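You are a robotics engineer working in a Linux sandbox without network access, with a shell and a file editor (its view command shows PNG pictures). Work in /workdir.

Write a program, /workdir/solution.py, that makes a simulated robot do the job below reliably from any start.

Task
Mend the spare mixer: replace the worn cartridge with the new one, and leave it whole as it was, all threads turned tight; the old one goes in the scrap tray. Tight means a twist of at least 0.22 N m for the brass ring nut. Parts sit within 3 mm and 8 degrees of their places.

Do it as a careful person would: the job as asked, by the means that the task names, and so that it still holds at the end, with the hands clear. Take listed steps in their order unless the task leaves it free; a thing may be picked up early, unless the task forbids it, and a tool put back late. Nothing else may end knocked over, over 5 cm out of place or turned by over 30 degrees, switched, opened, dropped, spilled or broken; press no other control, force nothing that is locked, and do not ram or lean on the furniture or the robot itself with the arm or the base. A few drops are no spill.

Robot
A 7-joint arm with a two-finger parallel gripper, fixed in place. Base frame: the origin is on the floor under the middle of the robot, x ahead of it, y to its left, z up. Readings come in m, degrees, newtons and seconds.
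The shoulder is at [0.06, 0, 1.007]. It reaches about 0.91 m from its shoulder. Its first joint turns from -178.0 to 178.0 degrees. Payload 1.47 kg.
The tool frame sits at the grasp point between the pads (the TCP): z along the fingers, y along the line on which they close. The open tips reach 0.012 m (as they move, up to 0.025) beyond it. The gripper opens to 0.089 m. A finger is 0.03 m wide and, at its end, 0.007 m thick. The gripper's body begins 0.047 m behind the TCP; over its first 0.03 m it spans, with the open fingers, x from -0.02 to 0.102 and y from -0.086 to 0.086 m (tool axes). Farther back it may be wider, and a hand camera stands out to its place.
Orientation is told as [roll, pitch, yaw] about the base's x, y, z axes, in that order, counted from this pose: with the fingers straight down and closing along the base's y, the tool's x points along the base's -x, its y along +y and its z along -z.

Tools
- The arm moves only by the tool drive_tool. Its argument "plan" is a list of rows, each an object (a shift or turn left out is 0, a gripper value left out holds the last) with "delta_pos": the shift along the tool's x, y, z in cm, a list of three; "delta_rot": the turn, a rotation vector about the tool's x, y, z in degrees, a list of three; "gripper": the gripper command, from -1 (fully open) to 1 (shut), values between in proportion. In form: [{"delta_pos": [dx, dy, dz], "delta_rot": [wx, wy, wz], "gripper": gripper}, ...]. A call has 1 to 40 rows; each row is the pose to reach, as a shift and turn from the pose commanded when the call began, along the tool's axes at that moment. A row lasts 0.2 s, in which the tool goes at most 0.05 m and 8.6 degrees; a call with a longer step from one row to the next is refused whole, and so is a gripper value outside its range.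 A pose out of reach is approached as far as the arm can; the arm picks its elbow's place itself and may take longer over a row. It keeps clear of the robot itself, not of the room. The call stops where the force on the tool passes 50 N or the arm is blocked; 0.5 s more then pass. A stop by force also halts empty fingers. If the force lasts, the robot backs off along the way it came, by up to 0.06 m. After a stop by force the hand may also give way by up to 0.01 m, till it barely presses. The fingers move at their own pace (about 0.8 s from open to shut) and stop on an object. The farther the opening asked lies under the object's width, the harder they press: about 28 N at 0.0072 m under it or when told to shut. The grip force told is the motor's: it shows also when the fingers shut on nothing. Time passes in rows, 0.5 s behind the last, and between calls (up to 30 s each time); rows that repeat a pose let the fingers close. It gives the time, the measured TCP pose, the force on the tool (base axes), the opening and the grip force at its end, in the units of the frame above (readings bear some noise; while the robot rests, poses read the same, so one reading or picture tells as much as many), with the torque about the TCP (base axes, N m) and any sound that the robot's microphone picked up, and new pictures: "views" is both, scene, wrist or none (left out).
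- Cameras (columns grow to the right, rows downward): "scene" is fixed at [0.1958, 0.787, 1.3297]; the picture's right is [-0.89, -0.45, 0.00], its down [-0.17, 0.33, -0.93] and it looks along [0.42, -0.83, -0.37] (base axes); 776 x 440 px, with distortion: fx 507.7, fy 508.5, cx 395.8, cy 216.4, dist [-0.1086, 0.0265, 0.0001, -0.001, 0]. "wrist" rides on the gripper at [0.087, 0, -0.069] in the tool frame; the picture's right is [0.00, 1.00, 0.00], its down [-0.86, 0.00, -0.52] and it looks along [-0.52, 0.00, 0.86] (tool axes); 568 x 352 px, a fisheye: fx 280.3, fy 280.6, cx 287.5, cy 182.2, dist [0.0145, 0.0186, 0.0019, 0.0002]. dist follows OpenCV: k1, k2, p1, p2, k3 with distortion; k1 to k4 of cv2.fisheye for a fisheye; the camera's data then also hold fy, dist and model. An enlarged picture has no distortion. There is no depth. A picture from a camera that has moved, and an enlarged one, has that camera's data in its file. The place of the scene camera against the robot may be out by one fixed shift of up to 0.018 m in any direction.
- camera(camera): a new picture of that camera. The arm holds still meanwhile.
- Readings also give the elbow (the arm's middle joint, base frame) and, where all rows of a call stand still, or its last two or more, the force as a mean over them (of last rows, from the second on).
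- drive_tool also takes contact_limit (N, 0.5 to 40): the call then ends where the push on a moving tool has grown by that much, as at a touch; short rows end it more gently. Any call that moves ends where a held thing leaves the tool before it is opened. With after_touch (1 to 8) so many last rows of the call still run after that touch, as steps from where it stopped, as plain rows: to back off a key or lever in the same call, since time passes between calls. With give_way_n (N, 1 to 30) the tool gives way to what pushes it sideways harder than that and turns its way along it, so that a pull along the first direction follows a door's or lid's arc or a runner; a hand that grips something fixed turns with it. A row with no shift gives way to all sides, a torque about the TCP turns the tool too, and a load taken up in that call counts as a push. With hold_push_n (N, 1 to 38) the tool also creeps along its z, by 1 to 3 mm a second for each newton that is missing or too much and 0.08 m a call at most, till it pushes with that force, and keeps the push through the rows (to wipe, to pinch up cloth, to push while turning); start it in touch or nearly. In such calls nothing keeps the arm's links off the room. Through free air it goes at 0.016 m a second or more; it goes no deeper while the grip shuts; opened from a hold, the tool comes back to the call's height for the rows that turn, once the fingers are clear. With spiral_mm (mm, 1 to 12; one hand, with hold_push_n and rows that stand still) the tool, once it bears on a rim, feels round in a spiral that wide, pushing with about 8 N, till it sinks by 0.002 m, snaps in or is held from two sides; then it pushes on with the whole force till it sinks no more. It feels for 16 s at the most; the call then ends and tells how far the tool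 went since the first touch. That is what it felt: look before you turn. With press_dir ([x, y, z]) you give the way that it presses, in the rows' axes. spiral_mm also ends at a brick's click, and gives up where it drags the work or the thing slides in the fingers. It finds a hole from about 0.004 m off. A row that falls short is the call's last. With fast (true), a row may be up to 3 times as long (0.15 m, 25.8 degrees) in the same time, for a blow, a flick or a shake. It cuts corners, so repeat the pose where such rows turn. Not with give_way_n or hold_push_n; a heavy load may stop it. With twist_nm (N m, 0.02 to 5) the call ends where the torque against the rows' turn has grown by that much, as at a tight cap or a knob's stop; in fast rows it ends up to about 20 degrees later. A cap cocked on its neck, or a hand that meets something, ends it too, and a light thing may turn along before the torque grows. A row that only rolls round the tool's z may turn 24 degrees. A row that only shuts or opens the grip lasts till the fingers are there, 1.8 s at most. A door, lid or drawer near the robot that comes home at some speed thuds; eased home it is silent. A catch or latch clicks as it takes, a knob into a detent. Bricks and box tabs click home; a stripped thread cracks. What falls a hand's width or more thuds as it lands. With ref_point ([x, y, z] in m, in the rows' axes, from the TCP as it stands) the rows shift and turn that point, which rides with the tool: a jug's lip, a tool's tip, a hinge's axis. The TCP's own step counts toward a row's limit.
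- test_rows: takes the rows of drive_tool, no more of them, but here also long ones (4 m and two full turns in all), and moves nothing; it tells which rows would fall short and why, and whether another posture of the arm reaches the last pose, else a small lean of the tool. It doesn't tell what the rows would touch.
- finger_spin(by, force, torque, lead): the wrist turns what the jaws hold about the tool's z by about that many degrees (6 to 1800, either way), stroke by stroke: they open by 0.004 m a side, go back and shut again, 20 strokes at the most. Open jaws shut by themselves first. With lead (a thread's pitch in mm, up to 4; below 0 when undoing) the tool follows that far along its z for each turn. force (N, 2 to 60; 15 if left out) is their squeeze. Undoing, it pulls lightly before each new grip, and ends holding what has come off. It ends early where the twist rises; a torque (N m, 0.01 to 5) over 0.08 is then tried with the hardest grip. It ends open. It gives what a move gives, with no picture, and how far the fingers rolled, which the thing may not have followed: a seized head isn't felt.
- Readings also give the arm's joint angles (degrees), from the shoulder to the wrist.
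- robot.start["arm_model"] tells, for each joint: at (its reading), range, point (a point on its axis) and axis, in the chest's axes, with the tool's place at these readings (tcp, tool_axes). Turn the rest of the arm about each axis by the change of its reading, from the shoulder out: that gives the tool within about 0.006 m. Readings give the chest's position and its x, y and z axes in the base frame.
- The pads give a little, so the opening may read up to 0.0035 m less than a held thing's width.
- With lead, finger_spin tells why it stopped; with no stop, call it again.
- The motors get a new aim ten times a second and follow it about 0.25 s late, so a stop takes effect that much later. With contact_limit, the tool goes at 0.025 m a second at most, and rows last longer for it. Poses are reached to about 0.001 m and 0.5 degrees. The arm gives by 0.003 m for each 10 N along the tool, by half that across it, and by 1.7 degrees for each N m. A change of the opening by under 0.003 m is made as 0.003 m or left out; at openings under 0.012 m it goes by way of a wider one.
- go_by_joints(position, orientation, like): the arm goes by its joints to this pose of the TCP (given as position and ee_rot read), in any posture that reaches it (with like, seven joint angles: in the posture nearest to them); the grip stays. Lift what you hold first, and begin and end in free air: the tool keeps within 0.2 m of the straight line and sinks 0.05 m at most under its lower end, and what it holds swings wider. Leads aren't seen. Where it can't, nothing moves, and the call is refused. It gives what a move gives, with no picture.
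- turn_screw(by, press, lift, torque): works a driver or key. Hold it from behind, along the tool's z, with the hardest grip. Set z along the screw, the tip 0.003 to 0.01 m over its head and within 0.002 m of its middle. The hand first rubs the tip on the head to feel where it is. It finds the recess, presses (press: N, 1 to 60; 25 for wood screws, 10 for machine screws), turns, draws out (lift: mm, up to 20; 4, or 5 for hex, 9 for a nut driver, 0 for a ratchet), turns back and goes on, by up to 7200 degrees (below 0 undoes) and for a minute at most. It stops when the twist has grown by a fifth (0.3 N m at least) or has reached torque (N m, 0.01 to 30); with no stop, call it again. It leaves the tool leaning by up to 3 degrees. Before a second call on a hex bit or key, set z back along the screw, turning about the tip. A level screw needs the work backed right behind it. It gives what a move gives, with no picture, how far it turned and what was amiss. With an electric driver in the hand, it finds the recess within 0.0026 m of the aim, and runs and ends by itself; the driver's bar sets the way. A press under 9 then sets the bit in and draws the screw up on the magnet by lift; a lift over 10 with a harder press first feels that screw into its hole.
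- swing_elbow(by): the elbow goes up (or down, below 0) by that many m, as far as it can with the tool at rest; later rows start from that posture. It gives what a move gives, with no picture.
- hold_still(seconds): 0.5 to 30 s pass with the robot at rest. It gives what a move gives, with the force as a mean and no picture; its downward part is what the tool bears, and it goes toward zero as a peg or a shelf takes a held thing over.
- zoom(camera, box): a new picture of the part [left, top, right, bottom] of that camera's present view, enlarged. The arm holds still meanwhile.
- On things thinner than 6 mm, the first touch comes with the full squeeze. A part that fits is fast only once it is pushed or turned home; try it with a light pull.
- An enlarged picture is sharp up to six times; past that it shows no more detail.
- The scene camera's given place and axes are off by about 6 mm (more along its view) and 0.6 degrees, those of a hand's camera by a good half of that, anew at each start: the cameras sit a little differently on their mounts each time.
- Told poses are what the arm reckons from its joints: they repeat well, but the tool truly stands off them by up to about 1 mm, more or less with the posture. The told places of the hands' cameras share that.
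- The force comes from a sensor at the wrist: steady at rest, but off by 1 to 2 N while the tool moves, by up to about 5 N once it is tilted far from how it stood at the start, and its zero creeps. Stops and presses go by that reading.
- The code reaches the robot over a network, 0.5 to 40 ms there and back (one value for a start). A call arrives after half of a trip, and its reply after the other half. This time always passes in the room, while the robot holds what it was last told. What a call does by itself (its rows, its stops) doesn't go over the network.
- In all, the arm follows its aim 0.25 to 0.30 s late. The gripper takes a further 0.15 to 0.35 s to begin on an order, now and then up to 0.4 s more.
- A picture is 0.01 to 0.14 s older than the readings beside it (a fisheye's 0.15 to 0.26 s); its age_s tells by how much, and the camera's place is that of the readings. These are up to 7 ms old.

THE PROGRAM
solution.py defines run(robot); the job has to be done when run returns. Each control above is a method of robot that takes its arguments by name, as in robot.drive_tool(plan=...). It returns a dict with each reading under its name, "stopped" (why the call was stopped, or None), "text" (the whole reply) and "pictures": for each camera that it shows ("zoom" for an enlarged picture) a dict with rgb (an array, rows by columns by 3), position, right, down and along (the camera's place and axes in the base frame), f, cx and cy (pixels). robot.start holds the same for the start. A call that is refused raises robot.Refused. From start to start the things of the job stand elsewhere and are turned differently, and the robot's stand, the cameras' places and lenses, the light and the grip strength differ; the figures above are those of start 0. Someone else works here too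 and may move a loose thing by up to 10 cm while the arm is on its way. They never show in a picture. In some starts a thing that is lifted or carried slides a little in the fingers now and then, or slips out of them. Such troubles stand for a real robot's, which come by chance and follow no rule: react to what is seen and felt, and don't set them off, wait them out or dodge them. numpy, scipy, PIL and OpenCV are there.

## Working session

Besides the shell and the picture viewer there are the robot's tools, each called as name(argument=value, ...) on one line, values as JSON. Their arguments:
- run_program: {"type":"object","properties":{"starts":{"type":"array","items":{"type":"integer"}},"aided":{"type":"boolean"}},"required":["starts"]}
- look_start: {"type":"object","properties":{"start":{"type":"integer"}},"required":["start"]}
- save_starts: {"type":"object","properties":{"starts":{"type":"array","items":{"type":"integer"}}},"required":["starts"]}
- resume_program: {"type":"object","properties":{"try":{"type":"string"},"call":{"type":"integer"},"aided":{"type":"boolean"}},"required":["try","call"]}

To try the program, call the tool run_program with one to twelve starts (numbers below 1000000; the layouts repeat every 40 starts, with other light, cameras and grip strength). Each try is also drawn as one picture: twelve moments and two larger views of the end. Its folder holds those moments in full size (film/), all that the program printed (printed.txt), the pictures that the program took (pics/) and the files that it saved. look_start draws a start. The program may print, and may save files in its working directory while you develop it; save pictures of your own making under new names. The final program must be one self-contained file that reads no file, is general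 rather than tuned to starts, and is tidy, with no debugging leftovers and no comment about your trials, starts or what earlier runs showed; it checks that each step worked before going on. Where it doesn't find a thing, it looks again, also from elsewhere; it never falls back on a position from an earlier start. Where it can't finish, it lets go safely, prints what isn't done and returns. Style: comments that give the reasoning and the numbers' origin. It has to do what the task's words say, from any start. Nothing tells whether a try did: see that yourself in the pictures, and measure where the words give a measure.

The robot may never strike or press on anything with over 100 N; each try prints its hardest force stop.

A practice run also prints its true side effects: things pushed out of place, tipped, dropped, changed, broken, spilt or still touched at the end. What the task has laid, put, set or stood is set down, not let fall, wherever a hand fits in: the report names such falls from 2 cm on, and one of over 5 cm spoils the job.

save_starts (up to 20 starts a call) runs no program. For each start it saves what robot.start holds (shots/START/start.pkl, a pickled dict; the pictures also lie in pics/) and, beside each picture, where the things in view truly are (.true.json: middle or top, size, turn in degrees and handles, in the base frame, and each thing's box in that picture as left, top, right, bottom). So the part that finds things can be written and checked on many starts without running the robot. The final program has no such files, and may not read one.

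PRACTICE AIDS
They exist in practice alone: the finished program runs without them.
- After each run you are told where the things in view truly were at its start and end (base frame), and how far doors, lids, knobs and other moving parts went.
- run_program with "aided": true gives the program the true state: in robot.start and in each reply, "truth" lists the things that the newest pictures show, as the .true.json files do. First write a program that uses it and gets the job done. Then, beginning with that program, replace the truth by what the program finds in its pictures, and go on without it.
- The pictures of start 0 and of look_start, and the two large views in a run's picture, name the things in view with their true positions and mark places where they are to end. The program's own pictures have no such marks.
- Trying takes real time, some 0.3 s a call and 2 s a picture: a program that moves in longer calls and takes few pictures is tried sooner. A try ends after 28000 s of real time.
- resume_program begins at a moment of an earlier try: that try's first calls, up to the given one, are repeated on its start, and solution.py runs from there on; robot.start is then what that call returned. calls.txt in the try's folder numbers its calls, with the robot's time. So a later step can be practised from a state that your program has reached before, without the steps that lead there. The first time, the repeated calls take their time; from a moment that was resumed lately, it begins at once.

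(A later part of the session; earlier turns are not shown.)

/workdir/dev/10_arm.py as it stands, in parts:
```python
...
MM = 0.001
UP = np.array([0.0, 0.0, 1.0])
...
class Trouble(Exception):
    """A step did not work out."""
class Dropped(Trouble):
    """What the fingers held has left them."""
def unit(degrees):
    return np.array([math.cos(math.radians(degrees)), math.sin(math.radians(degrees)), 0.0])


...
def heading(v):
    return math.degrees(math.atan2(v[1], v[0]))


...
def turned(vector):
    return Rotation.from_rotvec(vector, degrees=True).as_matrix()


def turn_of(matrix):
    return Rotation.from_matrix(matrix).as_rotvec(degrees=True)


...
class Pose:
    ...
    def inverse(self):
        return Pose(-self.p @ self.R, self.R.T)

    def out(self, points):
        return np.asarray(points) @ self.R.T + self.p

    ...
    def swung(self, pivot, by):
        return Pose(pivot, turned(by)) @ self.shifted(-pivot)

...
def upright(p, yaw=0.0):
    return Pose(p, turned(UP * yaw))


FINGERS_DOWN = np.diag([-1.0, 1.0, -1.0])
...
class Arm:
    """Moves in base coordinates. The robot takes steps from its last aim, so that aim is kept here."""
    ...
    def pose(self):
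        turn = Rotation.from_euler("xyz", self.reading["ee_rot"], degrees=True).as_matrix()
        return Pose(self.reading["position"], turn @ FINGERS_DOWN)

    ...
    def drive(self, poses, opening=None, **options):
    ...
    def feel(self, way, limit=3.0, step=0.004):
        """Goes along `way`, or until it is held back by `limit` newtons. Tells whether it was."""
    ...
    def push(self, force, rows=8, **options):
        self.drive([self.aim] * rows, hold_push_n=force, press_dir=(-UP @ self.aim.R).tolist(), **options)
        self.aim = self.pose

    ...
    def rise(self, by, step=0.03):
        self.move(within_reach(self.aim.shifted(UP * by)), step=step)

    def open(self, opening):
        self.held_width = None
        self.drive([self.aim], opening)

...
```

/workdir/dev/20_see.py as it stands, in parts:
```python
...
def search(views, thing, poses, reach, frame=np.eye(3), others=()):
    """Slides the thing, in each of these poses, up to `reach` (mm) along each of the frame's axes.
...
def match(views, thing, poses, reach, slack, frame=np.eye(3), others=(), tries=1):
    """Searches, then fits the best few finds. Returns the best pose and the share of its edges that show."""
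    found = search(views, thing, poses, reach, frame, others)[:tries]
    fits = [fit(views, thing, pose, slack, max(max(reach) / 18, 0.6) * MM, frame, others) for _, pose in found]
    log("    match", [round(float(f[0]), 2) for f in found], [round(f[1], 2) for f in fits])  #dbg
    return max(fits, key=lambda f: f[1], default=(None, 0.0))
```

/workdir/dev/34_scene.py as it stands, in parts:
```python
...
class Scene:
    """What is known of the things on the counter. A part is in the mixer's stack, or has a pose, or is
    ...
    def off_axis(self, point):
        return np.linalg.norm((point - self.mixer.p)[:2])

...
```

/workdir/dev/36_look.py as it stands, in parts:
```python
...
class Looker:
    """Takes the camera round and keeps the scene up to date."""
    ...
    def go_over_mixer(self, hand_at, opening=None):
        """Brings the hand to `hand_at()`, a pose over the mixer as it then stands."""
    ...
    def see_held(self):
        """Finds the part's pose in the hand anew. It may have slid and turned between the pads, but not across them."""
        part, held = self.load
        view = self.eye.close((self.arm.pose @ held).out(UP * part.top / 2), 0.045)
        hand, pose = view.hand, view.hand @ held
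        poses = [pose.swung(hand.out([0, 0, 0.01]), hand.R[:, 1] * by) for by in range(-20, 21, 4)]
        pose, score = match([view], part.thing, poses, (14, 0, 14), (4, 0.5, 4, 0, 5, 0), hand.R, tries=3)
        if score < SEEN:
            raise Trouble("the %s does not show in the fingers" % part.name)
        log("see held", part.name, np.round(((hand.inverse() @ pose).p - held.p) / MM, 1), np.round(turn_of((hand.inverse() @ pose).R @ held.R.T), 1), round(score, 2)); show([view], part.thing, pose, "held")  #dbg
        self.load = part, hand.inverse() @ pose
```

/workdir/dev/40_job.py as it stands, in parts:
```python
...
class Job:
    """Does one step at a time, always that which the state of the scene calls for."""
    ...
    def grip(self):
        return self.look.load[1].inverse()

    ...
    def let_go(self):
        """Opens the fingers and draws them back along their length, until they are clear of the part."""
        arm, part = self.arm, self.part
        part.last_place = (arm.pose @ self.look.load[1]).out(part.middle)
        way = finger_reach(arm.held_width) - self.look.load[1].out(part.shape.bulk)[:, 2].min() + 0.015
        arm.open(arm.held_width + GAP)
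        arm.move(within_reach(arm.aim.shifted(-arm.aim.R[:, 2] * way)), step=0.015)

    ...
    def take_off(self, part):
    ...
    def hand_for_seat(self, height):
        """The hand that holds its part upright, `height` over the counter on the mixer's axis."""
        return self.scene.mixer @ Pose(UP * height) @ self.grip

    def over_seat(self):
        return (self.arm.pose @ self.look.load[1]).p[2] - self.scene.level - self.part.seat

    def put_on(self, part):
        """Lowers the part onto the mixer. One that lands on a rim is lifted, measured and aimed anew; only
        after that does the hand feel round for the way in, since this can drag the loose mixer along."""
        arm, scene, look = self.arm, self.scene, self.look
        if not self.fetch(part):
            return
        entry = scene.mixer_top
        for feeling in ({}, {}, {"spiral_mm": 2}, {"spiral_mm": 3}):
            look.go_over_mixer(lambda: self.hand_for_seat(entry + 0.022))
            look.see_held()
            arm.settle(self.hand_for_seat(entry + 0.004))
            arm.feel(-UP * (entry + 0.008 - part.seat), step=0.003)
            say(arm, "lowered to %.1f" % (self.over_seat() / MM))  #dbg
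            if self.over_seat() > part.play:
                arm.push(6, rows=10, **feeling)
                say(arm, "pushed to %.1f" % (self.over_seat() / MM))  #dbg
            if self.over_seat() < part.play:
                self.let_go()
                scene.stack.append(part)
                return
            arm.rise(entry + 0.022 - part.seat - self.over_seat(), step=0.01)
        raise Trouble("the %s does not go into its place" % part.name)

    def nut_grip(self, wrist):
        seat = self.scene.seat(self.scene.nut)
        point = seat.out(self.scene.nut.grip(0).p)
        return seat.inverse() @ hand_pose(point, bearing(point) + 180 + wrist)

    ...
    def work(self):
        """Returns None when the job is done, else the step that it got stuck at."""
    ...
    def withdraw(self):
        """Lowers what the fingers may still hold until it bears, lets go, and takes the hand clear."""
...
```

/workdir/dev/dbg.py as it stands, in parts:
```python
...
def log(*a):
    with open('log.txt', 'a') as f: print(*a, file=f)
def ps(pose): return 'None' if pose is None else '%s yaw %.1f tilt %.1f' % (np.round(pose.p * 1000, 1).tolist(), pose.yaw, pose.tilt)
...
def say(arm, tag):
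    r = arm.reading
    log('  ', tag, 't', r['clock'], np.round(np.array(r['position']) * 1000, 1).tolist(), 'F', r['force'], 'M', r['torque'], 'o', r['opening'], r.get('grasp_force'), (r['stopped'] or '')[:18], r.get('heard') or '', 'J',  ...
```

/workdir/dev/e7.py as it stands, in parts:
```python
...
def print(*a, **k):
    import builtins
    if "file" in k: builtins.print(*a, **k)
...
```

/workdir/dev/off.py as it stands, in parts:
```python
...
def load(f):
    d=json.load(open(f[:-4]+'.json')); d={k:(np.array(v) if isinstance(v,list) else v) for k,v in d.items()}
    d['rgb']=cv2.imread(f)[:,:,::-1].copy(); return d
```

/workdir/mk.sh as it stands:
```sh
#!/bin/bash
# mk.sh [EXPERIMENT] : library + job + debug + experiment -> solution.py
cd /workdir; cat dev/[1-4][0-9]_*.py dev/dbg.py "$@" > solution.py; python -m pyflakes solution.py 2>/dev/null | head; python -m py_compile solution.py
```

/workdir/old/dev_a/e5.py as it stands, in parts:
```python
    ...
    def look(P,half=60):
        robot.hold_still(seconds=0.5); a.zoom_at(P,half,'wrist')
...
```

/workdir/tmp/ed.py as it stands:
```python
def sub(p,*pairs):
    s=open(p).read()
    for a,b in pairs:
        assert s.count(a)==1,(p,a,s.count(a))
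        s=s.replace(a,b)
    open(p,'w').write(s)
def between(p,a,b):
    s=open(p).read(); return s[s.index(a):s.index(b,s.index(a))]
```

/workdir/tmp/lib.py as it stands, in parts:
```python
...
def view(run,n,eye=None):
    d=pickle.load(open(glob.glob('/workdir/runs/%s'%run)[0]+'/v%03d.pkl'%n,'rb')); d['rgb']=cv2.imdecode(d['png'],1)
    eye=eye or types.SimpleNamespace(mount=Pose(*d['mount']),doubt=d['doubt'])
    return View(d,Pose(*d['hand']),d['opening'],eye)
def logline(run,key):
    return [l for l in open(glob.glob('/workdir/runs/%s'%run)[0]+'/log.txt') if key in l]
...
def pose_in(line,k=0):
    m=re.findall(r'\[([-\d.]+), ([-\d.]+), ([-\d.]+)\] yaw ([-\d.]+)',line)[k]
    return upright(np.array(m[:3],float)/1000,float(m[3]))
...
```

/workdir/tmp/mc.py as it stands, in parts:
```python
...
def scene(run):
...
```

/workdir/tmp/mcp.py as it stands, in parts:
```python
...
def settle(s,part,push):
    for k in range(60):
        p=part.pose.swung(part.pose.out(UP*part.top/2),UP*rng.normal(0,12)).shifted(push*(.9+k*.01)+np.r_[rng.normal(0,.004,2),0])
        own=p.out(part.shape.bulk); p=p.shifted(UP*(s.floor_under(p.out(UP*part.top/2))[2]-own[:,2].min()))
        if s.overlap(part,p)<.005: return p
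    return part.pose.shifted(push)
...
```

View /workdir/tmp/g.jpg

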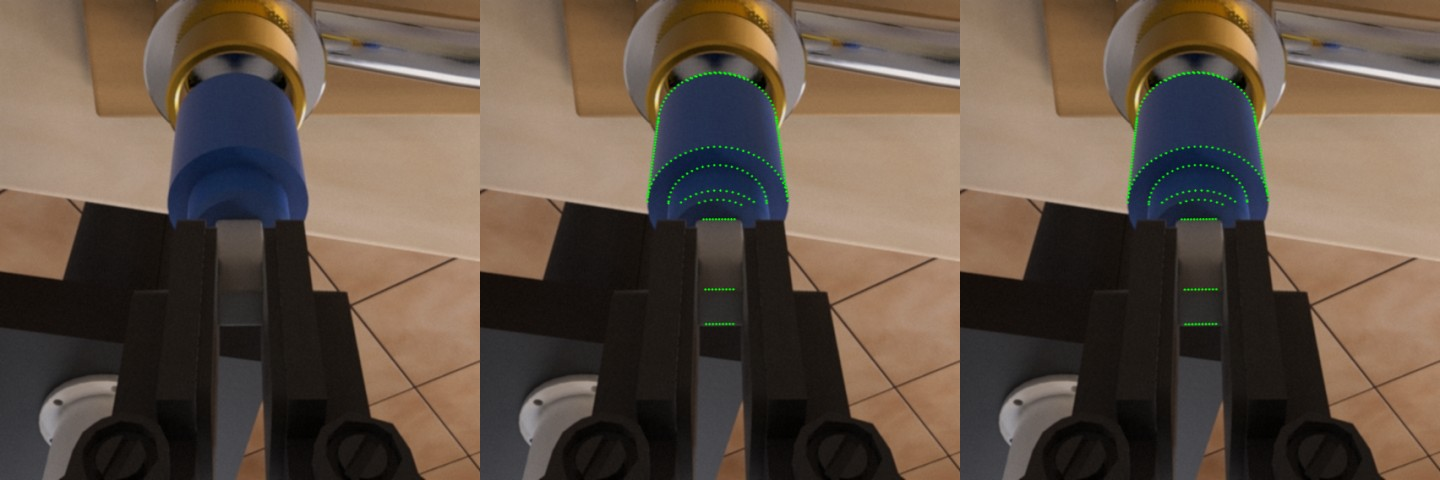

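```bash
cd /workdir && cat > tmp/p.py <<'E'
from ed import *
sub('dev/36_look.py',
('''        """Finds the part's pose in the hand anew. It may have slid and turned between the pads, but not across them."""''',
 '''        """Finds the part's pose in the hand anew. It may have slid and turned between the pads, but hardly across
        them. Every turn is fitted finely, since the mixer's rings behind it mislead the coarse search."""'''),
('''(14, 0, 14), (4, 0.5, 4, 0, 5, 0), hand.R, tries=3)''','''(14, 0, 14), (4, 0.7, 4, 0.7, 5, 0), hand.R, tries=len(poses))'''))
sub('dev/40_job.py',
(between('dev/40_job.py','        entry = scene.mixer_top\n','    def nut_grip'),
'''        entry, clearly_in = scene.mixer_top, part.proud + 3 * MM
        # A part that slides down in the fingers after the look seems to stay high; the later tries allow for that.
        for limit, feeling in ((clearly_in, {}), (part.play, {}), (part.play, {"spiral_mm": 2}), (part.play, {"spiral_mm": 3})):
            look.go_over_mixer(lambda: self.hand_for_seat(entry + 0.022))
            look.see_held()
            arm.settle(self.hand_for_seat(entry + 0.004))
            arm.feel(-UP * (entry + 0.008 - part.seat), step=0.003)
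            say(arm, "lowered to %.1f" % (self.over_seat() / MM))  #dbg
            if self.over_seat() > clearly_in:
                arm.push(6, rows=10, **feeling)
                say(arm, "pushed to %.1f" % (self.over_seat() / MM))  #dbg
            if self.over_seat() < limit:
                self.let_go()
                scene.stack.append(part)
                return
            arm.rise(entry + 0.022 - part.seat - self.over_seat(), step=0.01)
        raise Trouble("the %s does not go into its place" % part.name)

'''))
E
python tmp/p.py && ./mk.sh && cat > tmp/h2.py <<'E'
from lib import *
import time
S.log=lambda *a: None
sc=Scene(); P={p.name:p for p in sc.parts}
for run in sorted(os.listdir('runs')):
    if run[:3] not in ('050','051','039'): continue
    L=logline(run,'see held'); F=sorted(glob.glob('runs/%s/fit_*_held0.jpg'%run))
    for l,f in zip(L,F):
        part=P[l.split('[')[0][9:].strip()]; v=view(run,int(f.split('fit_')[1][:3])); hand=v.hand
        # the grip: turn from the hand's yaw against the mixer's, pitch from its tilt
        mixer=pose_in(logline(run,'touched')[0]); R=mixer.R.T@hand.R
        turn=heading(R[:,1])-90; pitch=turn_of(turned(-UP*turn)@R@FINGERS_DOWN)[1]
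        held=part.grip(turn,pitch).inverse(); held.p[1]=0; pose=hand@held
        poses = [pose.swung(hand.out([0, 0, 0.01]), hand.R[:, 1] * by) for by in range(-20, 21, 4)]
        o=[]
        for sl,tr in (((4,0.5,4,0,5,0),3),((4,0.7,4,0.7,5,0),11)):
            t=time.time(); p,s=match([v],part.thing,poses,(14,0,14),sl,hand.R,tries=tr); d=hand.inverse()@p
            o.append(np.r_[(d.p-held.p)/MM,turn_of(d.R@held.R.T)[:2],s])
        if abs(o[0]-o[1])[:3].max()>0.3 or abs(o[0]-o[1])[3:5].max()>0.7 or abs(o[1][2])>2: print(run,part.name,o[0],o[1],round(time.time()-t,1))
print('end')
E
python tmp/h2.py
```

```text
039_start108 new cartridge [ 0.37 -0.01  0.29 -0.    0.34  0.67] [ 0.54  0.   -0.16 -0.05  0.16  0.67] 0.2
050_start122 new cartridge [ 0.15 -0.   -0.58 -0.   -0.12  0.7 ] [ 0.3   0.01 -0.94 -0.05 -0.29  0.71] 0.2
051_start132 new cartridge [0.17 0.15 2.05 0.   0.12 0.73] [ 0.17  0.19  2.05 -0.11  0.11  0.74] 0.2
051_start136 lever [-1.02 -0.07  0.01 -0.   -0.51  0.51] [-1.39 -0.08  0.24 -0.03 -0.73  0.57] 0.3
051_start139 new cartridge [ 5.16 -0.51 14.32  0.   10.11  0.46] [ 1.06 -0.74  8.97  0.55 -0.06  0.61] 0.2
end
```

```bash
cd /workdir && grep -H "does not stand where\|scrap tray is not\|mixer does not look" runs/0{29,30,31,32,33,38,39,41,50,51}_*/printed.txt | cut -c6- | sed 's/printed.txt//' | sort | uniq | head -50; cat dev/e5.py dev/dbg.py
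```

```text
038_start84/:putting on the dome: the dome does not stand where it did
038_start86/:putting on the ring nut: the ring nut does not stand where it did
038_start87/:putting on the ring nut: the ring nut does not stand where it did
039_start101/:putting on the dome: the dome does not stand where it did
039_start103/:putting on the ring nut: the ring nut does not stand where it did
041_start117/:putting on the ring nut: the ring nut does not stand where it did
051_start132/:putting on the lever: the lever does not stand where it did
051_start140/:putting on the lever: the lever does not stand where it did
051_start141/:putting on the dome: the dome does not stand where it did


# practice only: opens the fingers at random moments of a carry, to exercise the recovery
def run(robot):
    job = Job(robot)
    rng = np.random.default_rng(int(abs(robot.start["position"][0] * 1e4 + robot.start["joint angles"][6] * 10) + robot.start["pictures"]["wrist"]["rgb"].sum()))
    plain, left = Arm.drive, [5]
    def drive(self, poses, opening=None, **options):
        if self.held_width and job.part not in job.scene.stack and left[0] and not options.get("hold_push_n") and rng.random() < 0.012 + 0.004 * len(poses):
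            left[0] -= 1
            plain(self, poses[:rng.integers(len(poses)) + 1], opening, **options)
            width, self.held_width = self.held_width, None
            self.aim = self.pose
            plain(self, [self.aim], width + 0.007)
            self.aim = self.pose
            log("FAKE DROP", job.part.name, np.round((self.pose.p - UP * job.scene.level) / MM), "from axis", round(np.linalg.norm((self.pose.p - job.scene.mixer.p)[:2]) / MM))
            raise Dropped("dropped")
        return plain(self, poses, opening, **options)
    Arm.drive = drive
    stuck = job.work()
    print("not done, stuck at " + stuck if stuck else "done")
    job.withdraw()


import pickle
_n = [0]
_robot = [None]
def log(*a):
    with open('log.txt', 'a') as f: print(*a, file=f)
def ps(pose): return 'None' if pose is None else '%s yaw %.1f tilt %.1f' % (np.round(pose.p * 1000, 1).tolist(), pose.yaw, pose.tilt)
def keep(picture, hand, eye):
    _n[0] += 1
    d = {k: picture[k] for k in ('f', 'fy', 'cx', 'cy', 'dist', 'model') if k in picture}
    d.update(png=cv2.imencode('.png', np.asarray(picture['rgb']))[1], hand=(hand.p, hand.R), mount=(eye.mount.p, eye.mount.R), opening=eye.arm.opening, doubt=eye.doubt)
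    pickle.dump(d, open('v%03d.pkl' % _n[0], 'wb'))
def show(views, thing, pose, name, others=()):
    for k, view in enumerate(views):
        im = np.clip(view.rgb[:, :, ::-1], 0, 255).astype(np.uint8).copy()
        p, t = visible_edges(view, thing, pose, others)
        if len(p):
            for a in view.project(pose.out(p)): cv2.circle(im, tuple(np.round(a * 16).astype(int).tolist()), 12, (0, 255, 0), -1, cv2.LINE_AA, 4)
        cv2.imwrite('fit_%03d_%s%d.jpg' % (_n[0], name, k), im)
def showmap(scene, views, changed=None):
    im = np.zeros(CELLS.shape[:2] + (3,))
    for v in views[2::-1]:
        a, ok = plan(v, scene.level); im[ok] = np.exp(a[ok]) - 10
    im[scene.bare] *= [0.7, 1, 0.7]; im[scene.inland == 0] *= 0.6
    im[cell_of(scene.clutter)] = (255, 0, 255); im[cell_of(scene.bulk())] = (0, 255, 255)
    if changed is not None: im[changed] = (255, 0, 0)
    cv2.imwrite('map_%03d.jpg' % _n[0], cv2.resize(np.clip(im, 0, 255).astype(np.uint8)[::-1, ::-1, ::-1], None, fx=2, fy=2))
def say(arm, tag):
    r = arm.reading
    log('  ', tag, 't', r['clock'], np.round(np.array(r['position']) * 1000, 1).tolist(), 'F', r['force'], 'M', r['torque'], 'o', r['opening'], r.get('grasp_force'), (r['stopped'] or '')[:18], r.get('heard') or '', 'J', [round(a) for a in r['joint angles']])
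```

```bash
cd /workdir && cat > dev/e9.py <<'E'


# practice only: falsifies the believed place of the mixer, tray or new cartridge, as if it had been moved
def run(robot):
    job = Job(robot)
    rng = np.random.default_rng(int(abs(robot.start["position"][0] * 1e4 + robot.start["joint angles"][6] * 10) + robot.start["pictures"]["wrist"]["rgb"].sum()))
    plain, seen = Job.next_step, set()
    def moved(pose):
        return upright(pose.p + unit(rng.uniform(0, 360)) * rng.uniform(0.02, 0.1), pose.yaw + rng.uniform(-30, 30))
    def next_step(self):
        step, scene = plain(self), self.scene
        if step and step[0] not in seen:
            seen.add(step[0])
            if step[0].split()[0] in ("taking", "putting", "fastening", "checking") and rng.random() < 0.35:
                was, scene.mixer = scene.mixer, moved(scene.mixer)
                log("FAKE mixer", ps(was), "->", ps(scene.mixer))
            if step[0] in ("taking off the worn cartridge", "checking the work") and rng.random() < 0.7:
                was, scene.tray = scene.tray, moved(scene.tray)
                log("FAKE tray", ps(was), "->", ps(scene.tray))
            if step[0] == "putting on the new cartridge":
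                was, scene.new.pose = scene.new.pose, moved(scene.new.pose)
                log("FAKE new", ps(was), "->", ps(scene.new.pose))
        return step
    Job.next_step = next_step
    stuck = job.work()
    print("not done, stuck at " + stuck if stuck else "done")
    job.withdraw()
E
./mk.sh dev/e9.py
```

```text
(no output)
```

run_program(starts=[131,133,134,136,138])

```text
start 131: the program ran to its end; ended at 767 s after 465 calls; force stops 0; side effects: none; picture: runs/052_start131/film.png
truly, at the start (base frame, m): spare mixer middle [0.555, -0.079, 0.928], turned -135.0 degrees; new cartridge middle [0.468, 0.187, 0.897], turned -91.0 degrees; chrome dome middle [0.593, -0.041, 0.994], turned -135.0 degrees; mixer lever middle [0.57, -0.064, 1.032], turned -135.0 degrees; mixer scrap top [0.59, 0.15, 0.869], turned -90.0 degrees
truly, at the end (base frame, m): spare mixer middle [0.555, -0.079, 0.928], turned -135.0 degrees; chrome dome middle [0.593, -0.041, 0.994], turned -135.0 degrees; mixer lever middle [0.57, -0.064, 1.032], turned -135.0 degrees; worn cartridge middle [0.59, 0.148, 0.901], turned 0.0 degrees; mixer scrap top [0.59, 0.15, 0.869], turned -90.0 degrees; scrap tray middle [0.59, 0.15, 0.876], turned -90.0 degrees; milk pan lid middle [0.77, 0.176, 0.957], turned -90.0 degrees; milk pan middle [0.77, 0.11, 0.904], turned -90.0 degrees
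truly, parts that move: kettle switch turns from 0 (shut) to 14 (open) degrees: 0 at the start, 0 to 0 on the way, 0 at the end; kettle lid turns from 0 (shut) to 82 (open) degrees: -0 at the start, -0 to -0 on the way, -0 at the end; kitchen scale tare button slides from 0 (shut) to 2 (open) mm: -0 at the start, -0 to -0 on the way, -0 at the end; dishwasher program dial turns from 0 (shut) to 240 (open) degrees: 0 at the start, 0 to 0 on the way, 0 at the end
putting on the new cartridge: the new cartridge does not stand where it did
done

start 133: the program ran to its end; ended at 910 s after 525 calls; force stops 0; side effects: none; picture: runs/052_start133/film.png
truly, at the start (base frame, m): spare mixer middle [0.564, -0.026, 0.928], turned -92.0 degrees; new cartridge middle [0.456, 0.121, 0.897], turned -174.0 degrees; chrome dome middle [0.566, 0.029, 0.994], turned -92.0 degrees; mixer lever middle [0.565, -0.005, 1.032], turned -92.0 degrees; mixer scrap top [0.474, 0.225, 0.869], turned -138.0 degrees; scrap tray middle [0.474, 0.225, 0.876], turned -138.0 degrees
truly, at the end (base frame, m): spare mixer middle [0.564, -0.026, 0.928], turned -92.0 degrees; chrome dome middle [0.566, 0.029, 0.994], turned -93.0 degrees; mixer lever middle [0.565, -0.005, 1.032], turned -92.0 degrees; worn cartridge middle [0.467, 0.223, 0.901], turned -80.0 degrees; mixer scrap top [0.474, 0.225, 0.869], turned -138.0 degrees; scrap tray middle [0.474, 0.225, 0.876], turned -138.0 degrees; milk pan lid middle [0.72, 0.226, 0.957], turned -90.0 degrees; milk pan middle [0.72, 0.16, 0.904], turned -90.0 degrees
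truly, parts that move: kettle switch turns from 0 (shut) to 14 (open) degrees: 0 at the start, 0 to 0 on the way, 0 at the end; kettle lid turns from 0 (shut) to 82 (open) degrees: -0 at the start, -0 to -0 on the way, -0 at the end; kitchen scale tare button slides from 0 (shut) to 2 (open) mm: -0 at the start, -0 to -0 on the way, -0 at the end
putting on the new cartridge: the new cartridge does not stand where it did
done

start 134: the program ran to its end; ended at 827 s after 493 calls; force stops 0; side effects: none; picture: runs/052_start134/film.png
truly, at the start (base frame, m): spare mixer middle [0.649, -0.084, 0.928], turned -139.0 degrees; new cartridge middle [0.556, 0.133, 0.897], turned 141.0 degrees; chrome dome middle [0.689, -0.048, 0.994], turned -139.0 degrees; mixer lever middle [0.664, -0.07, 1.032], turned -139.0 degrees; mixer scrap top [0.579, 0.28, 0.869], turned -142.0 degrees; water bottle cap middle [0.83, -0.14, 1.075], turned -90.0 degrees
truly, at the end (base frame, m): spare mixer middle [0.649, -0.084, 0.928], turned -139.0 degrees; chrome dome middle [0.689, -0.048, 0.994], turned -138.0 degrees; mixer lever middle [0.664, -0.07, 1.032], turned -138.0 degrees; worn cartridge middle [0.578, 0.281, 0.901], turned -160.0 degrees; mixer scrap top [0.579, 0.28, 0.869], turned -142.0 degrees; scrap tray middle [0.579, 0.28, 0.876], turned -142.0 degrees
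truly, parts that move: kettle switch turns from 0 (shut) to 14 (open) degrees: 0 at the start, 0 to 0 on the way, 0 at the end; kitchen scale tare button slides from 0 (shut) to 2 (open) mm: -0 at the start, -0 to -0 on the way, -0 at the end; kettle lid turns from 0 (shut) to 82 (open) degrees: -0 at the start, -0 to -0 on the way, -0 at the end; store cupboard door turns from 0 (shut) to 100 (open) degrees: 0 at the start, 0 to 0 on the way, 0 at the end; dishwasher program dial turns from 0 (shut) to 240 (open) degrees: 0 at the start, 0 to 0 on the way, 0 at the end
putting on the new cartridge: the new cartridge does not stand where it did
done

start 136: the program ran to its end; ended at 885 s after 522 calls; force stops 0; side effects: none; picture: runs/052_start136/film.png
truly, at the start (base frame, m): spare mixer middle [0.653, -0.138, 0.928], turned -67.0 degrees; new cartridge middle [0.548, 0.068, 0.897], turned -115.0 degrees; chrome dome middle [0.632, -0.089, 0.994], turned -67.0 degrees; mixer lever middle [0.645, -0.119, 1.032], turned -67.0 degrees; mixer scrap top [0.532, 0.217, 0.869], turned -121.0 degrees
truly, at the end (base frame, m): spare mixer middle [0.653, -0.138, 0.928], turned -67.0 degrees; chrome dome middle [0.632, -0.089, 0.994], turned -66.0 degrees; mixer lever middle [0.645, -0.12, 1.032], turned -68.0 degrees; worn cartridge middle [0.531, 0.218, 0.901], turned -140.0 degrees; mixer scrap top [0.532, 0.217, 0.869], turned -121.0 degrees; scrap tray middle [0.532, 0.217, 0.876], turned -121.0 degrees; milk pan lid middle [0.82, 0.226, 0.957], turned -90.0 degrees
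truly, parts that move: kettle switch turns from 0 (shut) to 14 (open) degrees: 0 at the start, 0 to 0 on the way, 0 at the end; kitchen scale tare button slides from 0 (shut) to 2 (open) mm: -0 at the start, -0 to -0 on the way, -0 at the end; kettle lid turns from 0 (shut) to 82 (open) degrees: -0 at the start, -0 to -0 on the way, -0 at the end; store cupboard door turns from 0 (shut) to 100 (open) degrees: 0 at the start, 0 to 0 on the way, 0 at the end
putting on the new cartridge: the new cartridge does not stand where it did
putting on the lever: the mixer is not to be seen
done

start 138: the program ran to its end; ended at 921 s after 552 calls; force stops 0; side effects: none; picture: runs/052_start138/film.png
truly, at the start (base frame, m): spare mixer middle [0.657, -0.186, 0.928], turned -115.0 degrees; new cartridge middle [0.593, 0.109, 0.897], turned -33.0 degrees; chrome dome middle [0.68, -0.137, 0.994], turned -115.0 degrees; mixer lever middle [0.666, -0.167, 1.032], turned -115.0 degrees; mixer scrap top [0.701, 0.053, 0.869], turned 135.0 degrees
truly, at the end (base frame, m): spare mixer middle [0.657, -0.186, 0.928], turned -115.0 degrees; chrome dome middle [0.68, -0.137, 0.994], turned -115.0 degrees; mixer lever middle [0.665, -0.167, 1.032], turned -116.0 degrees; worn cartridge middle [0.699, 0.055, 0.901], turned -120.0 degrees; mixer scrap top [0.701, 0.053, 0.869], turned 135.0 degrees; scrap tray middle [0.701, 0.053, 0.876], turned 135.0 degrees
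truly, parts that move: kettle switch turns from 0 (shut) to 14 (open) degrees: 0 at the start, 0 to 0 on the way, 0 at the end; kettle lid turns from 0 (shut) to 82 (open) degrees: -0 at the start, -0 to -0 on the way, -0 at the end; kitchen scale tare button slides from 0 (shut) to 2 (open) mm: -0 at the start, -0 to -0 on the way, -0 at the end
putting on the new cartridge: the new cartridge does not stand where it did
done
```

```bash
cd /workdir && for i in 131 133 134 136 138; do echo == $i; grep -E "FAKE|see mixer|spot mixer|find mixer|see tray|TROUBLE|STEP" runs/052_start$i/log.txt | grep -A6 FAKE | grep -v "^--" | sed 's/ tilt 0.0//g' | cut -c1-140; done | head -150
```

```text
== 131
FAKE tray [590.0, 148.0, 866.1] yaw 0.0 -> [645.5, 71.7, 866.1] yaw 10.7
STEP taking off the worn cartridge 190.9
see mixer [592.8, -39.5, 866.1] yaw -134.5 0.64
see tray [628.8, 63.3, 866.1] yaw 70.7 0.22
see tray [590.0, 150.8, 866.1] yaw 0.0 0.75
FAKE new [473.0, 178.0, 866.1] yaw 0.0 -> [500.5, 155.1, 866.1] yaw -19.8
STEP putting on the new cartridge 238.9
   TROUBLE the new cartridge does not stand where it did t 251.5 [500.5, 154.8, 970.2] F [0.1, -0.4, -0.3] M [0.07, 0.01, 0.01] o 0.0888 0.0
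STEP finding the new cartridge 254.7
STEP putting on the new cartridge 283.1
see mixer [592.8, -39.4, 866.1] yaw -134.5 0.64
FAKE mixer [592.8, -39.4, 866.1] yaw -134.5 -> [523.7, -100.1, 866.1] yaw -140.7
STEP fastening the new cartridge 334.8
see mixer [514.0, -97.2, 866.1] yaw 124.5 0.15
spot mixer 1.07 [592.7, -38.3, 866.1] yaw -135.0 [-0.24 -0.18  0.04  0.04  0.12  1.07]
find mixer [592.5, -39.5, 866.1] yaw -134.5 0.61
see mixer [592.4, -39.4, 866.1] yaw -134.4 0.6
FAKE mixer [592.4, -39.4, 866.1] yaw -134.4 -> [529.4, 10.7, 866.1] yaw -117.6
STEP putting on the ring nut 375.9
see mixer [529.4, 20.5, 866.1] yaw -146.0 0.09
spot mixer 0.95 [592.7, -38.3, 866.1] yaw -135.0 [-0.01  0.    0.03  0.05  0.18  0.95]
find mixer [592.6, -39.4, 866.1] yaw -134.6 0.59
see mixer [592.5, -39.8, 866.1] yaw -134.3 0.58
STEP fastening the ring nut 441.9
FAKE mixer [592.6, -39.5, 866.1] yaw -134.5 -> [530.4, -6.8, 866.1] yaw -127.1
STEP putting on the dome 530.5
see mixer [540.1, 2.7, 866.1] yaw -83.8 0.07
spot mixer 1.22 [592.7, -38.3, 866.1] yaw -135.0 [-0.04 -0.01  0.06  0.13  0.23  1.22]
find mixer [592.7, -39.5, 866.1] yaw -134.5 0.63
see mixer [592.8, -39.5, 866.1] yaw -134.2 0.6
FAKE mixer [592.8, -39.5, 866.1] yaw -134.2 -> [594.1, -67.9, 866.1] yaw -124.1
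STEP fastening the dome 599.1
see mixer [582.7, -65.3, 866.1] yaw -43.6 0.15
spot mixer 1.16 [592.7, -38.3, 866.1] yaw -135.0 [-0.23 -0.18  0.06  0.06  0.13  1.16]
find mixer [592.8, -39.3, 866.1] yaw -134.7 0.57
see mixer [592.9, -39.4, 866.1] yaw -134.6 0.56
STEP putting on the lever 658.5
== 133
FAKE mixer [566.1, 28.7, 866.0] yaw -92.5 -> [635.0, -7.0, 866.0] yaw -76.9
STEP taking off the dome 88.9
see mixer [635.1, 1.0, 866.0] yaw -40.4 0.09
spot mixer 0.9 [566.0, 29.0, 866.0] yaw -90.0 [-0.2  -0.19 -0.12 -0.12  0.11  0.9 ]
find mixer [566.0, 29.0, 866.0] yaw -92.7 0.55
see mixer [566.0, 28.8, 866.0] yaw -92.3 0.57
FAKE mixer [566.0, 28.8, 866.0] yaw -92.3 -> [494.6, 65.0, 866.0] yaw -112.2
STEP taking off the ring nut 151.9
see mixer [493.1, 72.4, 866.0] yaw -98.3 0.06
spot mixer 1.01 [566.0, 32.0, 866.0] yaw -90.0 [-0.13 -0.11 -0.08 -0.08  0.11  1.01]
find mixer [566.1, 29.1, 866.0] yaw -92.5 0.61
see mixer [566.0, 28.5, 866.0] yaw -92.4 0.63
FAKE tray [476.0, 220.0, 866.0] yaw 40.0 -> [386.8, 243.6, 866.0] yaw 43.7
STEP taking off the worn cartridge 260.4
see mixer [566.1, 28.6, 866.0] yaw -92.2 0.59
see tray [395.1, 257.5, 866.0] yaw 85.7 0.34
see tray [473.0, 226.2, 866.0] yaw 46.0 0.68
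FAKE new [458.0, 118.0, 866.0] yaw 0.0 -> [490.6, 27.5, 866.0] yaw -1.4
STEP putting on the new cartridge 305.6
   TROUBLE the new cartridge does not stand where it did t 317.8 [490.9, 27.5, 1029.8] F [-0.3, 0.1, 0.3] M [-0.03, -0.05, 0.01] o 0.0887 0.
STEP finding the new cartridge 321.1
STEP putting on the new cartridge 474.9
see mixer [565.8, 28.6, 866.0] yaw -92.3 0.6
STEP fastening the new cartridge 517.1
FAKE mixer [566.0, 28.6, 866.0] yaw -92.4 -> [530.2, 92.8, 866.0] yaw -96.9
STEP putting on the ring nut 532.2
see mixer [528.8, 92.6, 866.0] yaw -153.8 0.07
spot mixer 0.84 [566.0, 32.0, 866.0] yaw -90.0 [-0.17 -0.16 -0.04  0.03  0.12  0.84]
find mixer [566.1, 29.0, 866.0] yaw -92.5 0.54
see mixer [566.1, 28.4, 866.0] yaw -92.5 0.55
STEP fastening the ring nut 604.1
FAKE mixer [566.1, 28.9, 866.0] yaw -92.3 -> [602.3, 25.8, 866.0] yaw -113.8
STEP fastening the dome 739.6
see mixer [600.2, 27.3, 866.0] yaw -114.4 0.13
spot mixer 0.92 [566.0, 32.0, 866.0] yaw -90.0 [-0.18 -0.16 -0.12 -0.06  0.17  0.92]
find mixer [566.1, 28.8, 866.0] yaw -92.6 0.53
see mixer [565.9, 28.7, 866.0] yaw -92.4 0.55
STEP putting on the lever 796.4
== 134
FAKE new [560.0, 124.0, 865.8] yaw 0.0 -> [618.7, 84.8, 865.8] yaw 13.9
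STEP putting on the new cartridge 224.9
   TROUBLE the new cartridge does not stand where it did t 236.8 [619.0, 84.9, 969.8] F [0.2, -0.2, -0.1] M [0.02, 0.03, -0.01] o 0.0888 0.1
STEP finding the new cartridge 240.2
STEP putting on the new cartridge 349.9
see mixer [689.5, -48.0, 865.8] yaw -138.9 0.63
FAKE mixer [689.5, -48.0, 865.8] yaw -138.9 -> [667.7, -47.3, 865.8] yaw -158.5
STEP fastening the new cartridge 385.8
see mixer [672.1, -53.9, 865.8] yaw 169.9 0.23
spot mixer 1.11 [690.2, -48.9, 865.8] yaw -140.0 [-0.2  -0.13  0.13  0.16  0.22  1.11]
find mixer [689.5, -48.1, 865.8] yaw -138.8 0.65
see mixer [689.4, -48.2, 865.8] yaw -138.9 0.63
STEP putting on the ring nut 427.4
FAKE mixer [689.4, -48.3, 865.8] yaw -138.8 -> [654.0, -117.1, 865.8] yaw -145.7
STEP fastening the dome 607.9
see mixer [659.9, -111.6, 865.8] yaw -112.3 0.12
spot mixer 1.1 [690.2, -48.9, 865.8] yaw -140.0 [-0.14 -0.09  0.09  0.16  0.2   1.1 ]
find mixer [689.6, -48.0, 865.8] yaw -138.9 0.59
see mixer [689.4, -48.2, 865.8] yaw -139.0 0.64
FAKE mixer [689.4, -48.2, 865.8] yaw -139.0 -> [750.8, -95.4, 865.8] yaw -121.9
STEP putting on the lever 659.1
see mixer [744.1, -105.8, 865.8] yaw -46.6 0.12
spot mixer 1.12 [690.2, -48.9, 865.8] yaw -140.0 [-0.16 -0.1   0.    0.02  0.08  1.12]
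find mixer [689.3, -47.7, 865.8] yaw -138.7 0.58
see mixer [689.1, -48.1, 865.8] yaw -139.1 0.63
FAKE mixer [689.1, -48.1, 865.8] yaw -139.1 -> [663.5, -85.1, 865.8] yaw -128.9
STEP fastening the lever 731.0
see mixer [671.6, -82.5, 865.8] yaw -139.9 0.14
spot mixer 0.94 [690.2, -48.9, 865.8] yaw -140.0 [-0.14 -0.09  0.12  0.13  0.17  0.94]
find mixer [689.4, -47.5, 865.8] yaw -138.7 0.58
see mixer [689.1, -48.1, 865.8] yaw -138.7 0.62
STEP checking the work 784.4
== 136
FAKE mixer [631.6, -88.8, 864.6] yaw -67.4 -> [611.8, -104.3, 864.6] yaw -81.9
STEP taking off the dome 86.3
see mixer [618.3, -95.8, 864.6] yaw -64.5 0.1
spot mixer 1.02 [630.4, -87.3, 864.6] yaw -65.0 [-0.1  -0.09  0.04  0.16  0.19  1.02]
find mixer [631.6, -88.6, 864.6] yaw -67.6 0.55
see mixer [631.5, -88.7, 864.6] yaw -67.1 0.6
STEP taking off the ring nut 146.6
FAKE mixer [631.4, -88.8, 864.6] yaw -67.4 -> [670.3, -127.5, 864.6] yaw -71.1
FAKE tray [536.0, 214.0, 864.6] yaw 60.0 -> [539.7, 236.9, 864.6] yaw 74.7
STEP taking off the worn cartridge 226.3
see mixer [659.4, -124.0, 864.6] yaw -59.9 0.11
spot mixer 0.85 [630.4, -87.3, 864.6] yaw -65.0 [-0.16 -0.1  -0.03  0.1   0.13  0.85]
find mixer [631.6, -88.4, 864.6] yaw -67.7 0.6
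see mixer [631.7, -88.9, 864.6] yaw -67.1 0.65
see tray [531.4, 217.4, 864.6] yaw 146.7 0.73
FAKE mixer [631.7, -88.9, 864.6] yaw -67.1 -> [668.4, -180.0, 864.6] yaw -60.0
FAKE new [551.0, 64.0, 864.6] yaw 0.0 -> [640.5, 37.5, 864.6] yaw -23.3
STEP putting on the new cartridge 288.9
   TROUBLE the new cartridge does not stand where it did t 301.2 [640.5, 38.2, 968.5] F [0.0, 0.3, 0.6] M [-0.05, 0.0, 0.0] o 0.0888 0.1   J
STEP finding the new cartridge 304.4
STEP putting on the new cartridge 394.8
see mixer [660.3, -186.1, 864.6] yaw -12.3 0.08
spot mixer 1.04 [633.4, -87.3, 864.6] yaw -65.0 [-0.11 -0.1   0.02  0.13  0.18  1.04]
FAKE mixer [631.7, -88.8, 864.6] yaw -67.5 -> [597.8, -84.9, 864.6] yaw -89.7
STEP putting on the lever 695.2
see mixer [593.8, -87.9, 864.6] yaw -73.5 0.21
spot mixer 0.81 [630.4, -87.3, 864.6] yaw -65.0 [0.01 0.03 0.11 0.18 0.19 0.81]
find mixer [631.6, -88.0, 864.6] yaw -67.9 0.32
   TROUBLE the mixer is not to be seen t 741.5 [629.7, -87.1, 1115.1] F [-0.2, -0.6, -0.9] M [0.07, -0.04, -0.01] o 0.0416 27.9   J [-37, 30
STEP setting down the lever 741.5
FAKE mixer [631.6, -88.5, 864.6] yaw -67.3 -> [624.3, -55.8, 864.6] yaw -53.8
STEP fastening the lever 786.5
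see mixer [611.7, -63.4, 864.6] yaw -59.2 0.15
spot mixer 0.84 [627.4, -81.3, 864.6] yaw -65.0 [-0.02  0.11  0.11  0.14  0.2   0.84]
find mixer [631.6, -88.9, 864.6] yaw -68.2 0.53
see mixer [631.9, -89.2, 864.6] yaw -68.0 0.57
STEP checking the work 840.2
== 138
FAKE mixer [679.9, -136.4, 866.0] yaw -113.9 -> [596.7, -101.6, 866.0] yaw -91.2
```

```bash
cd /workdir && for r in runs/0{29,30,31,32,33,38,39,41,44,50,51}_*; do grep -q "FAKE" $r/log.txt 2>/dev/null && continue; grep -A3 "TROUBLE it left" $r/log.txt 2>/dev/null | grep -E "TROUBLE|on seat|STEP" | sed -E 's/ F \[.*//; s/ yaw.*tilt 0.0//' | tr '\n' '|' | sed "s#^#$r #" | cut -c6-330; grep -q "TROUBLE it left" $r/log.txt 2>/dev/null && echo; done | grep -v '^$'
```

```text
033_start83    TROUBLE it left the fingers t 277.4 [695.7, -3.8, 923.8]|
033_start84    TROUBLE it left the fingers t 77.3 [642.4, -106.0, 1085.3]|
033_start86    TROUBLE it left the fingers t 441.5 [590.5, 130.3, 922.7]|
033_start92    TROUBLE it left the fingers t 172.9 [605.4, 295.3, 1080.2]|
038_start101    TROUBLE it left the fingers t 180.2 [597.6, -334.0, 1019.6]|STEP finding the ring nut 183.4|
039_start101    TROUBLE it left the fingers t 310.7 [619.2, -315.5, 1050.6]|STEP finding the ring nut 313.8|
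039_start102    TROUBLE it left the fingers t 80.5 [564.7, -177.2, 1085.7]|STEP finding the lever 83.4|   TROUBLE it left the fingers t 549.5 [577.0, -209.3, 1087.2]|STEP finding the dome 552.4|
039_start103    TROUBLE it left the fingers t 312.3 [538.0, -355.5, 1040.8]|STEP finding the ring nut 315.4|
051_start131    TROUBLE it left the fingers t 304.9 [537.0, -336.3, 924.1]|STEP finding the ring nut 307.8|   TROUBLE it left the fingers t 354.5 [537.7, -336.3, 923.7]|STEP finding the ring nut 357.3|
051_start139    TROUBLE it left the fingers t 443.6 [557.3, -17.4, 1082.8]|STEP finding the new cartridge 446.4|on seat new cartridge [-0.6, -1.2, 0.6] 0.18|
051_start140    TROUBLE it left the fingers t 308.7 [599.3, 0.8, 923.9]|STEP finding the ring nut 311.6|
```

```bash
cd /workdir
cat > dev/e10.py <<'E'


# practice only: lets the dome fall onto its seat; variant by a counter file
import os
def run(robot):
    path = "/workdir/tmp/variant.txt"
    job = Job(robot)
    variant = int(abs(robot.start["position"][0] * 1e4)) % 2
    plain, left = Arm.feel, [1]
    def feel(self, way, *a, **k):
        if self.held_width and job.part is job.scene.dome and job.scrapped and left[0] and job.scene.off_axis(self.pose.p) < 0.02:
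            left[0] = 0
            width, self.held_width = self.held_width, None
            self.drive([self.aim], width + 0.007)
            print("FAKE DROP, variant", variant)
            raise Dropped("dropped")
        return plain(self, way, *a, **k)
    Arm.feel = feel
    find = Looker.find_missing
    def find_missing(self, part):
        find(self, part)
        if variant and part in self.scene.stack:
            print("taking it off again")
            job.take_off(part)
    Looker.find_missing = find_missing
    stuck = job.work()
    print("not done, stuck at " + stuck if stuck else "done")
    job.withdraw()
E
./mk.sh dev/e10.py; python - <<'E'
import pickle
for s in range(12): print(s, int(abs(pickle.load(open(f'/workdir/shots/{s}/start.pkl','rb'))['position'][0]*1e4))%2, end='; ')
E
```

```text
0 0; 1 1; 2 1; 3 0; 4 0; 5 1; 6 1; 7 1; 8 0; 9 1; 10 0; 11 0; 
```

run_program(starts=[4,5])

```text
start 4: the program ran to its end; ended at 605 s after 353 calls; force stops 0; side effects: none; picture: runs/053_start4/film.png
truly, at the start (base frame, m): spare mixer middle [0.65, -0.16, 0.928], turned -82.0 degrees; new cartridge middle [0.558, 0.136, 0.897], turned -158.0 degrees; chrome dome middle [0.642, -0.107, 0.994], turned -82.0 degrees; mixer lever middle [0.647, -0.14, 1.032], turned -82.0 degrees; mixer scrap top [0.64, 0.15, 0.869], turned -90.0 degrees
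truly, at the end (base frame, m): spare mixer middle [0.65, -0.16, 0.928], turned -82.0 degrees; chrome dome middle [0.642, -0.107, 0.994], turned -81.0 degrees; mixer lever middle [0.647, -0.14, 1.032], turned -82.0 degrees; worn cartridge middle [0.64, 0.148, 0.901], turned -20.0 degrees; mixer scrap top [0.64, 0.15, 0.869], turned -90.0 degrees; scrap tray middle [0.64, 0.15, 0.876], turned -90.0 degrees; milk pan lid middle [0.82, 0.176, 0.957], turned -90.0 degrees
truly, parts that move: kettle switch turns from 0 (shut) to 14 (open) degrees: 0 at the start, 0 to 0 on the way, 0 at the end; kettle lid turns from 0 (shut) to 82 (open) degrees: -0 at the start, -0 to -0 on the way, -0 at the end; kitchen scale tare button slides from 0 (shut) to 2 (open) mm: -0 at the start, -0 to -0 on the way, -0 at the end; store cupboard door turns from 0 (shut) to 100 (open) degrees: 0 at the start, 0 to 0 on the way, 0 at the end
FAKE DROP, variant 0
putting on the dome: dropped
done

start 5: the program ran to its end; ended at 785 s after 456 calls; force stops 0; side effects: none; picture: runs/053_start5/film.png
truly, at the start (base frame, m): spare mixer middle [0.599, -0.043, 0.928], turned -77.0 degrees; new cartridge middle [0.454, 0.172, 0.897], turned 88.0 degrees; chrome dome middle [0.587, 0.01, 0.994], turned -77.0 degrees; mixer lever middle [0.595, -0.023, 1.032], turned -77.0 degrees; mixer scrap top [0.617, 0.163, 0.869], turned 29.0 degrees
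truly, at the end (base frame, m): spare mixer middle [0.599, -0.043, 0.928], turned -77.0 degrees; chrome dome middle [0.587, 0.01, 0.994], turned -77.0 degrees; mixer lever middle [0.595, -0.023, 1.032], turned -77.0 degrees; worn cartridge middle [0.615, 0.162, 0.901], turned -120.0 degrees; mixer scrap top [0.617, 0.163, 0.869], turned 29.0 degrees; scrap tray middle [0.617, 0.163, 0.876], turned 29.0 degrees; milk pan lid middle [0.77, 0.276, 0.957], turned -90.0 degrees; water bottle cap middle [0.78, -0.14, 1.075], turned -90.0 degrees; milk pan middle [0.77, 0.21, 0.904], turned -90.0 degrees
truly, parts that move: kettle switch turns from 0 (shut) to 14 (open) degrees: 0 at the start, 0 to 0 on the way, 0 at the end; kettle lid turns from 0 (shut) to 82 (open) degrees: -0 at the start, -0 to -0 on the way, -0 at the end; kitchen scale tare button slides from 0 (shut) to 2 (open) mm: -0 at the start, -0 to -0 on the way, -0 at the end
putting on the ring nut: it left the fingers
putting on the ring nut: it left the fingers
FAKE DROP, variant 1
putting on the dome: dropped
taking it off again
done
```

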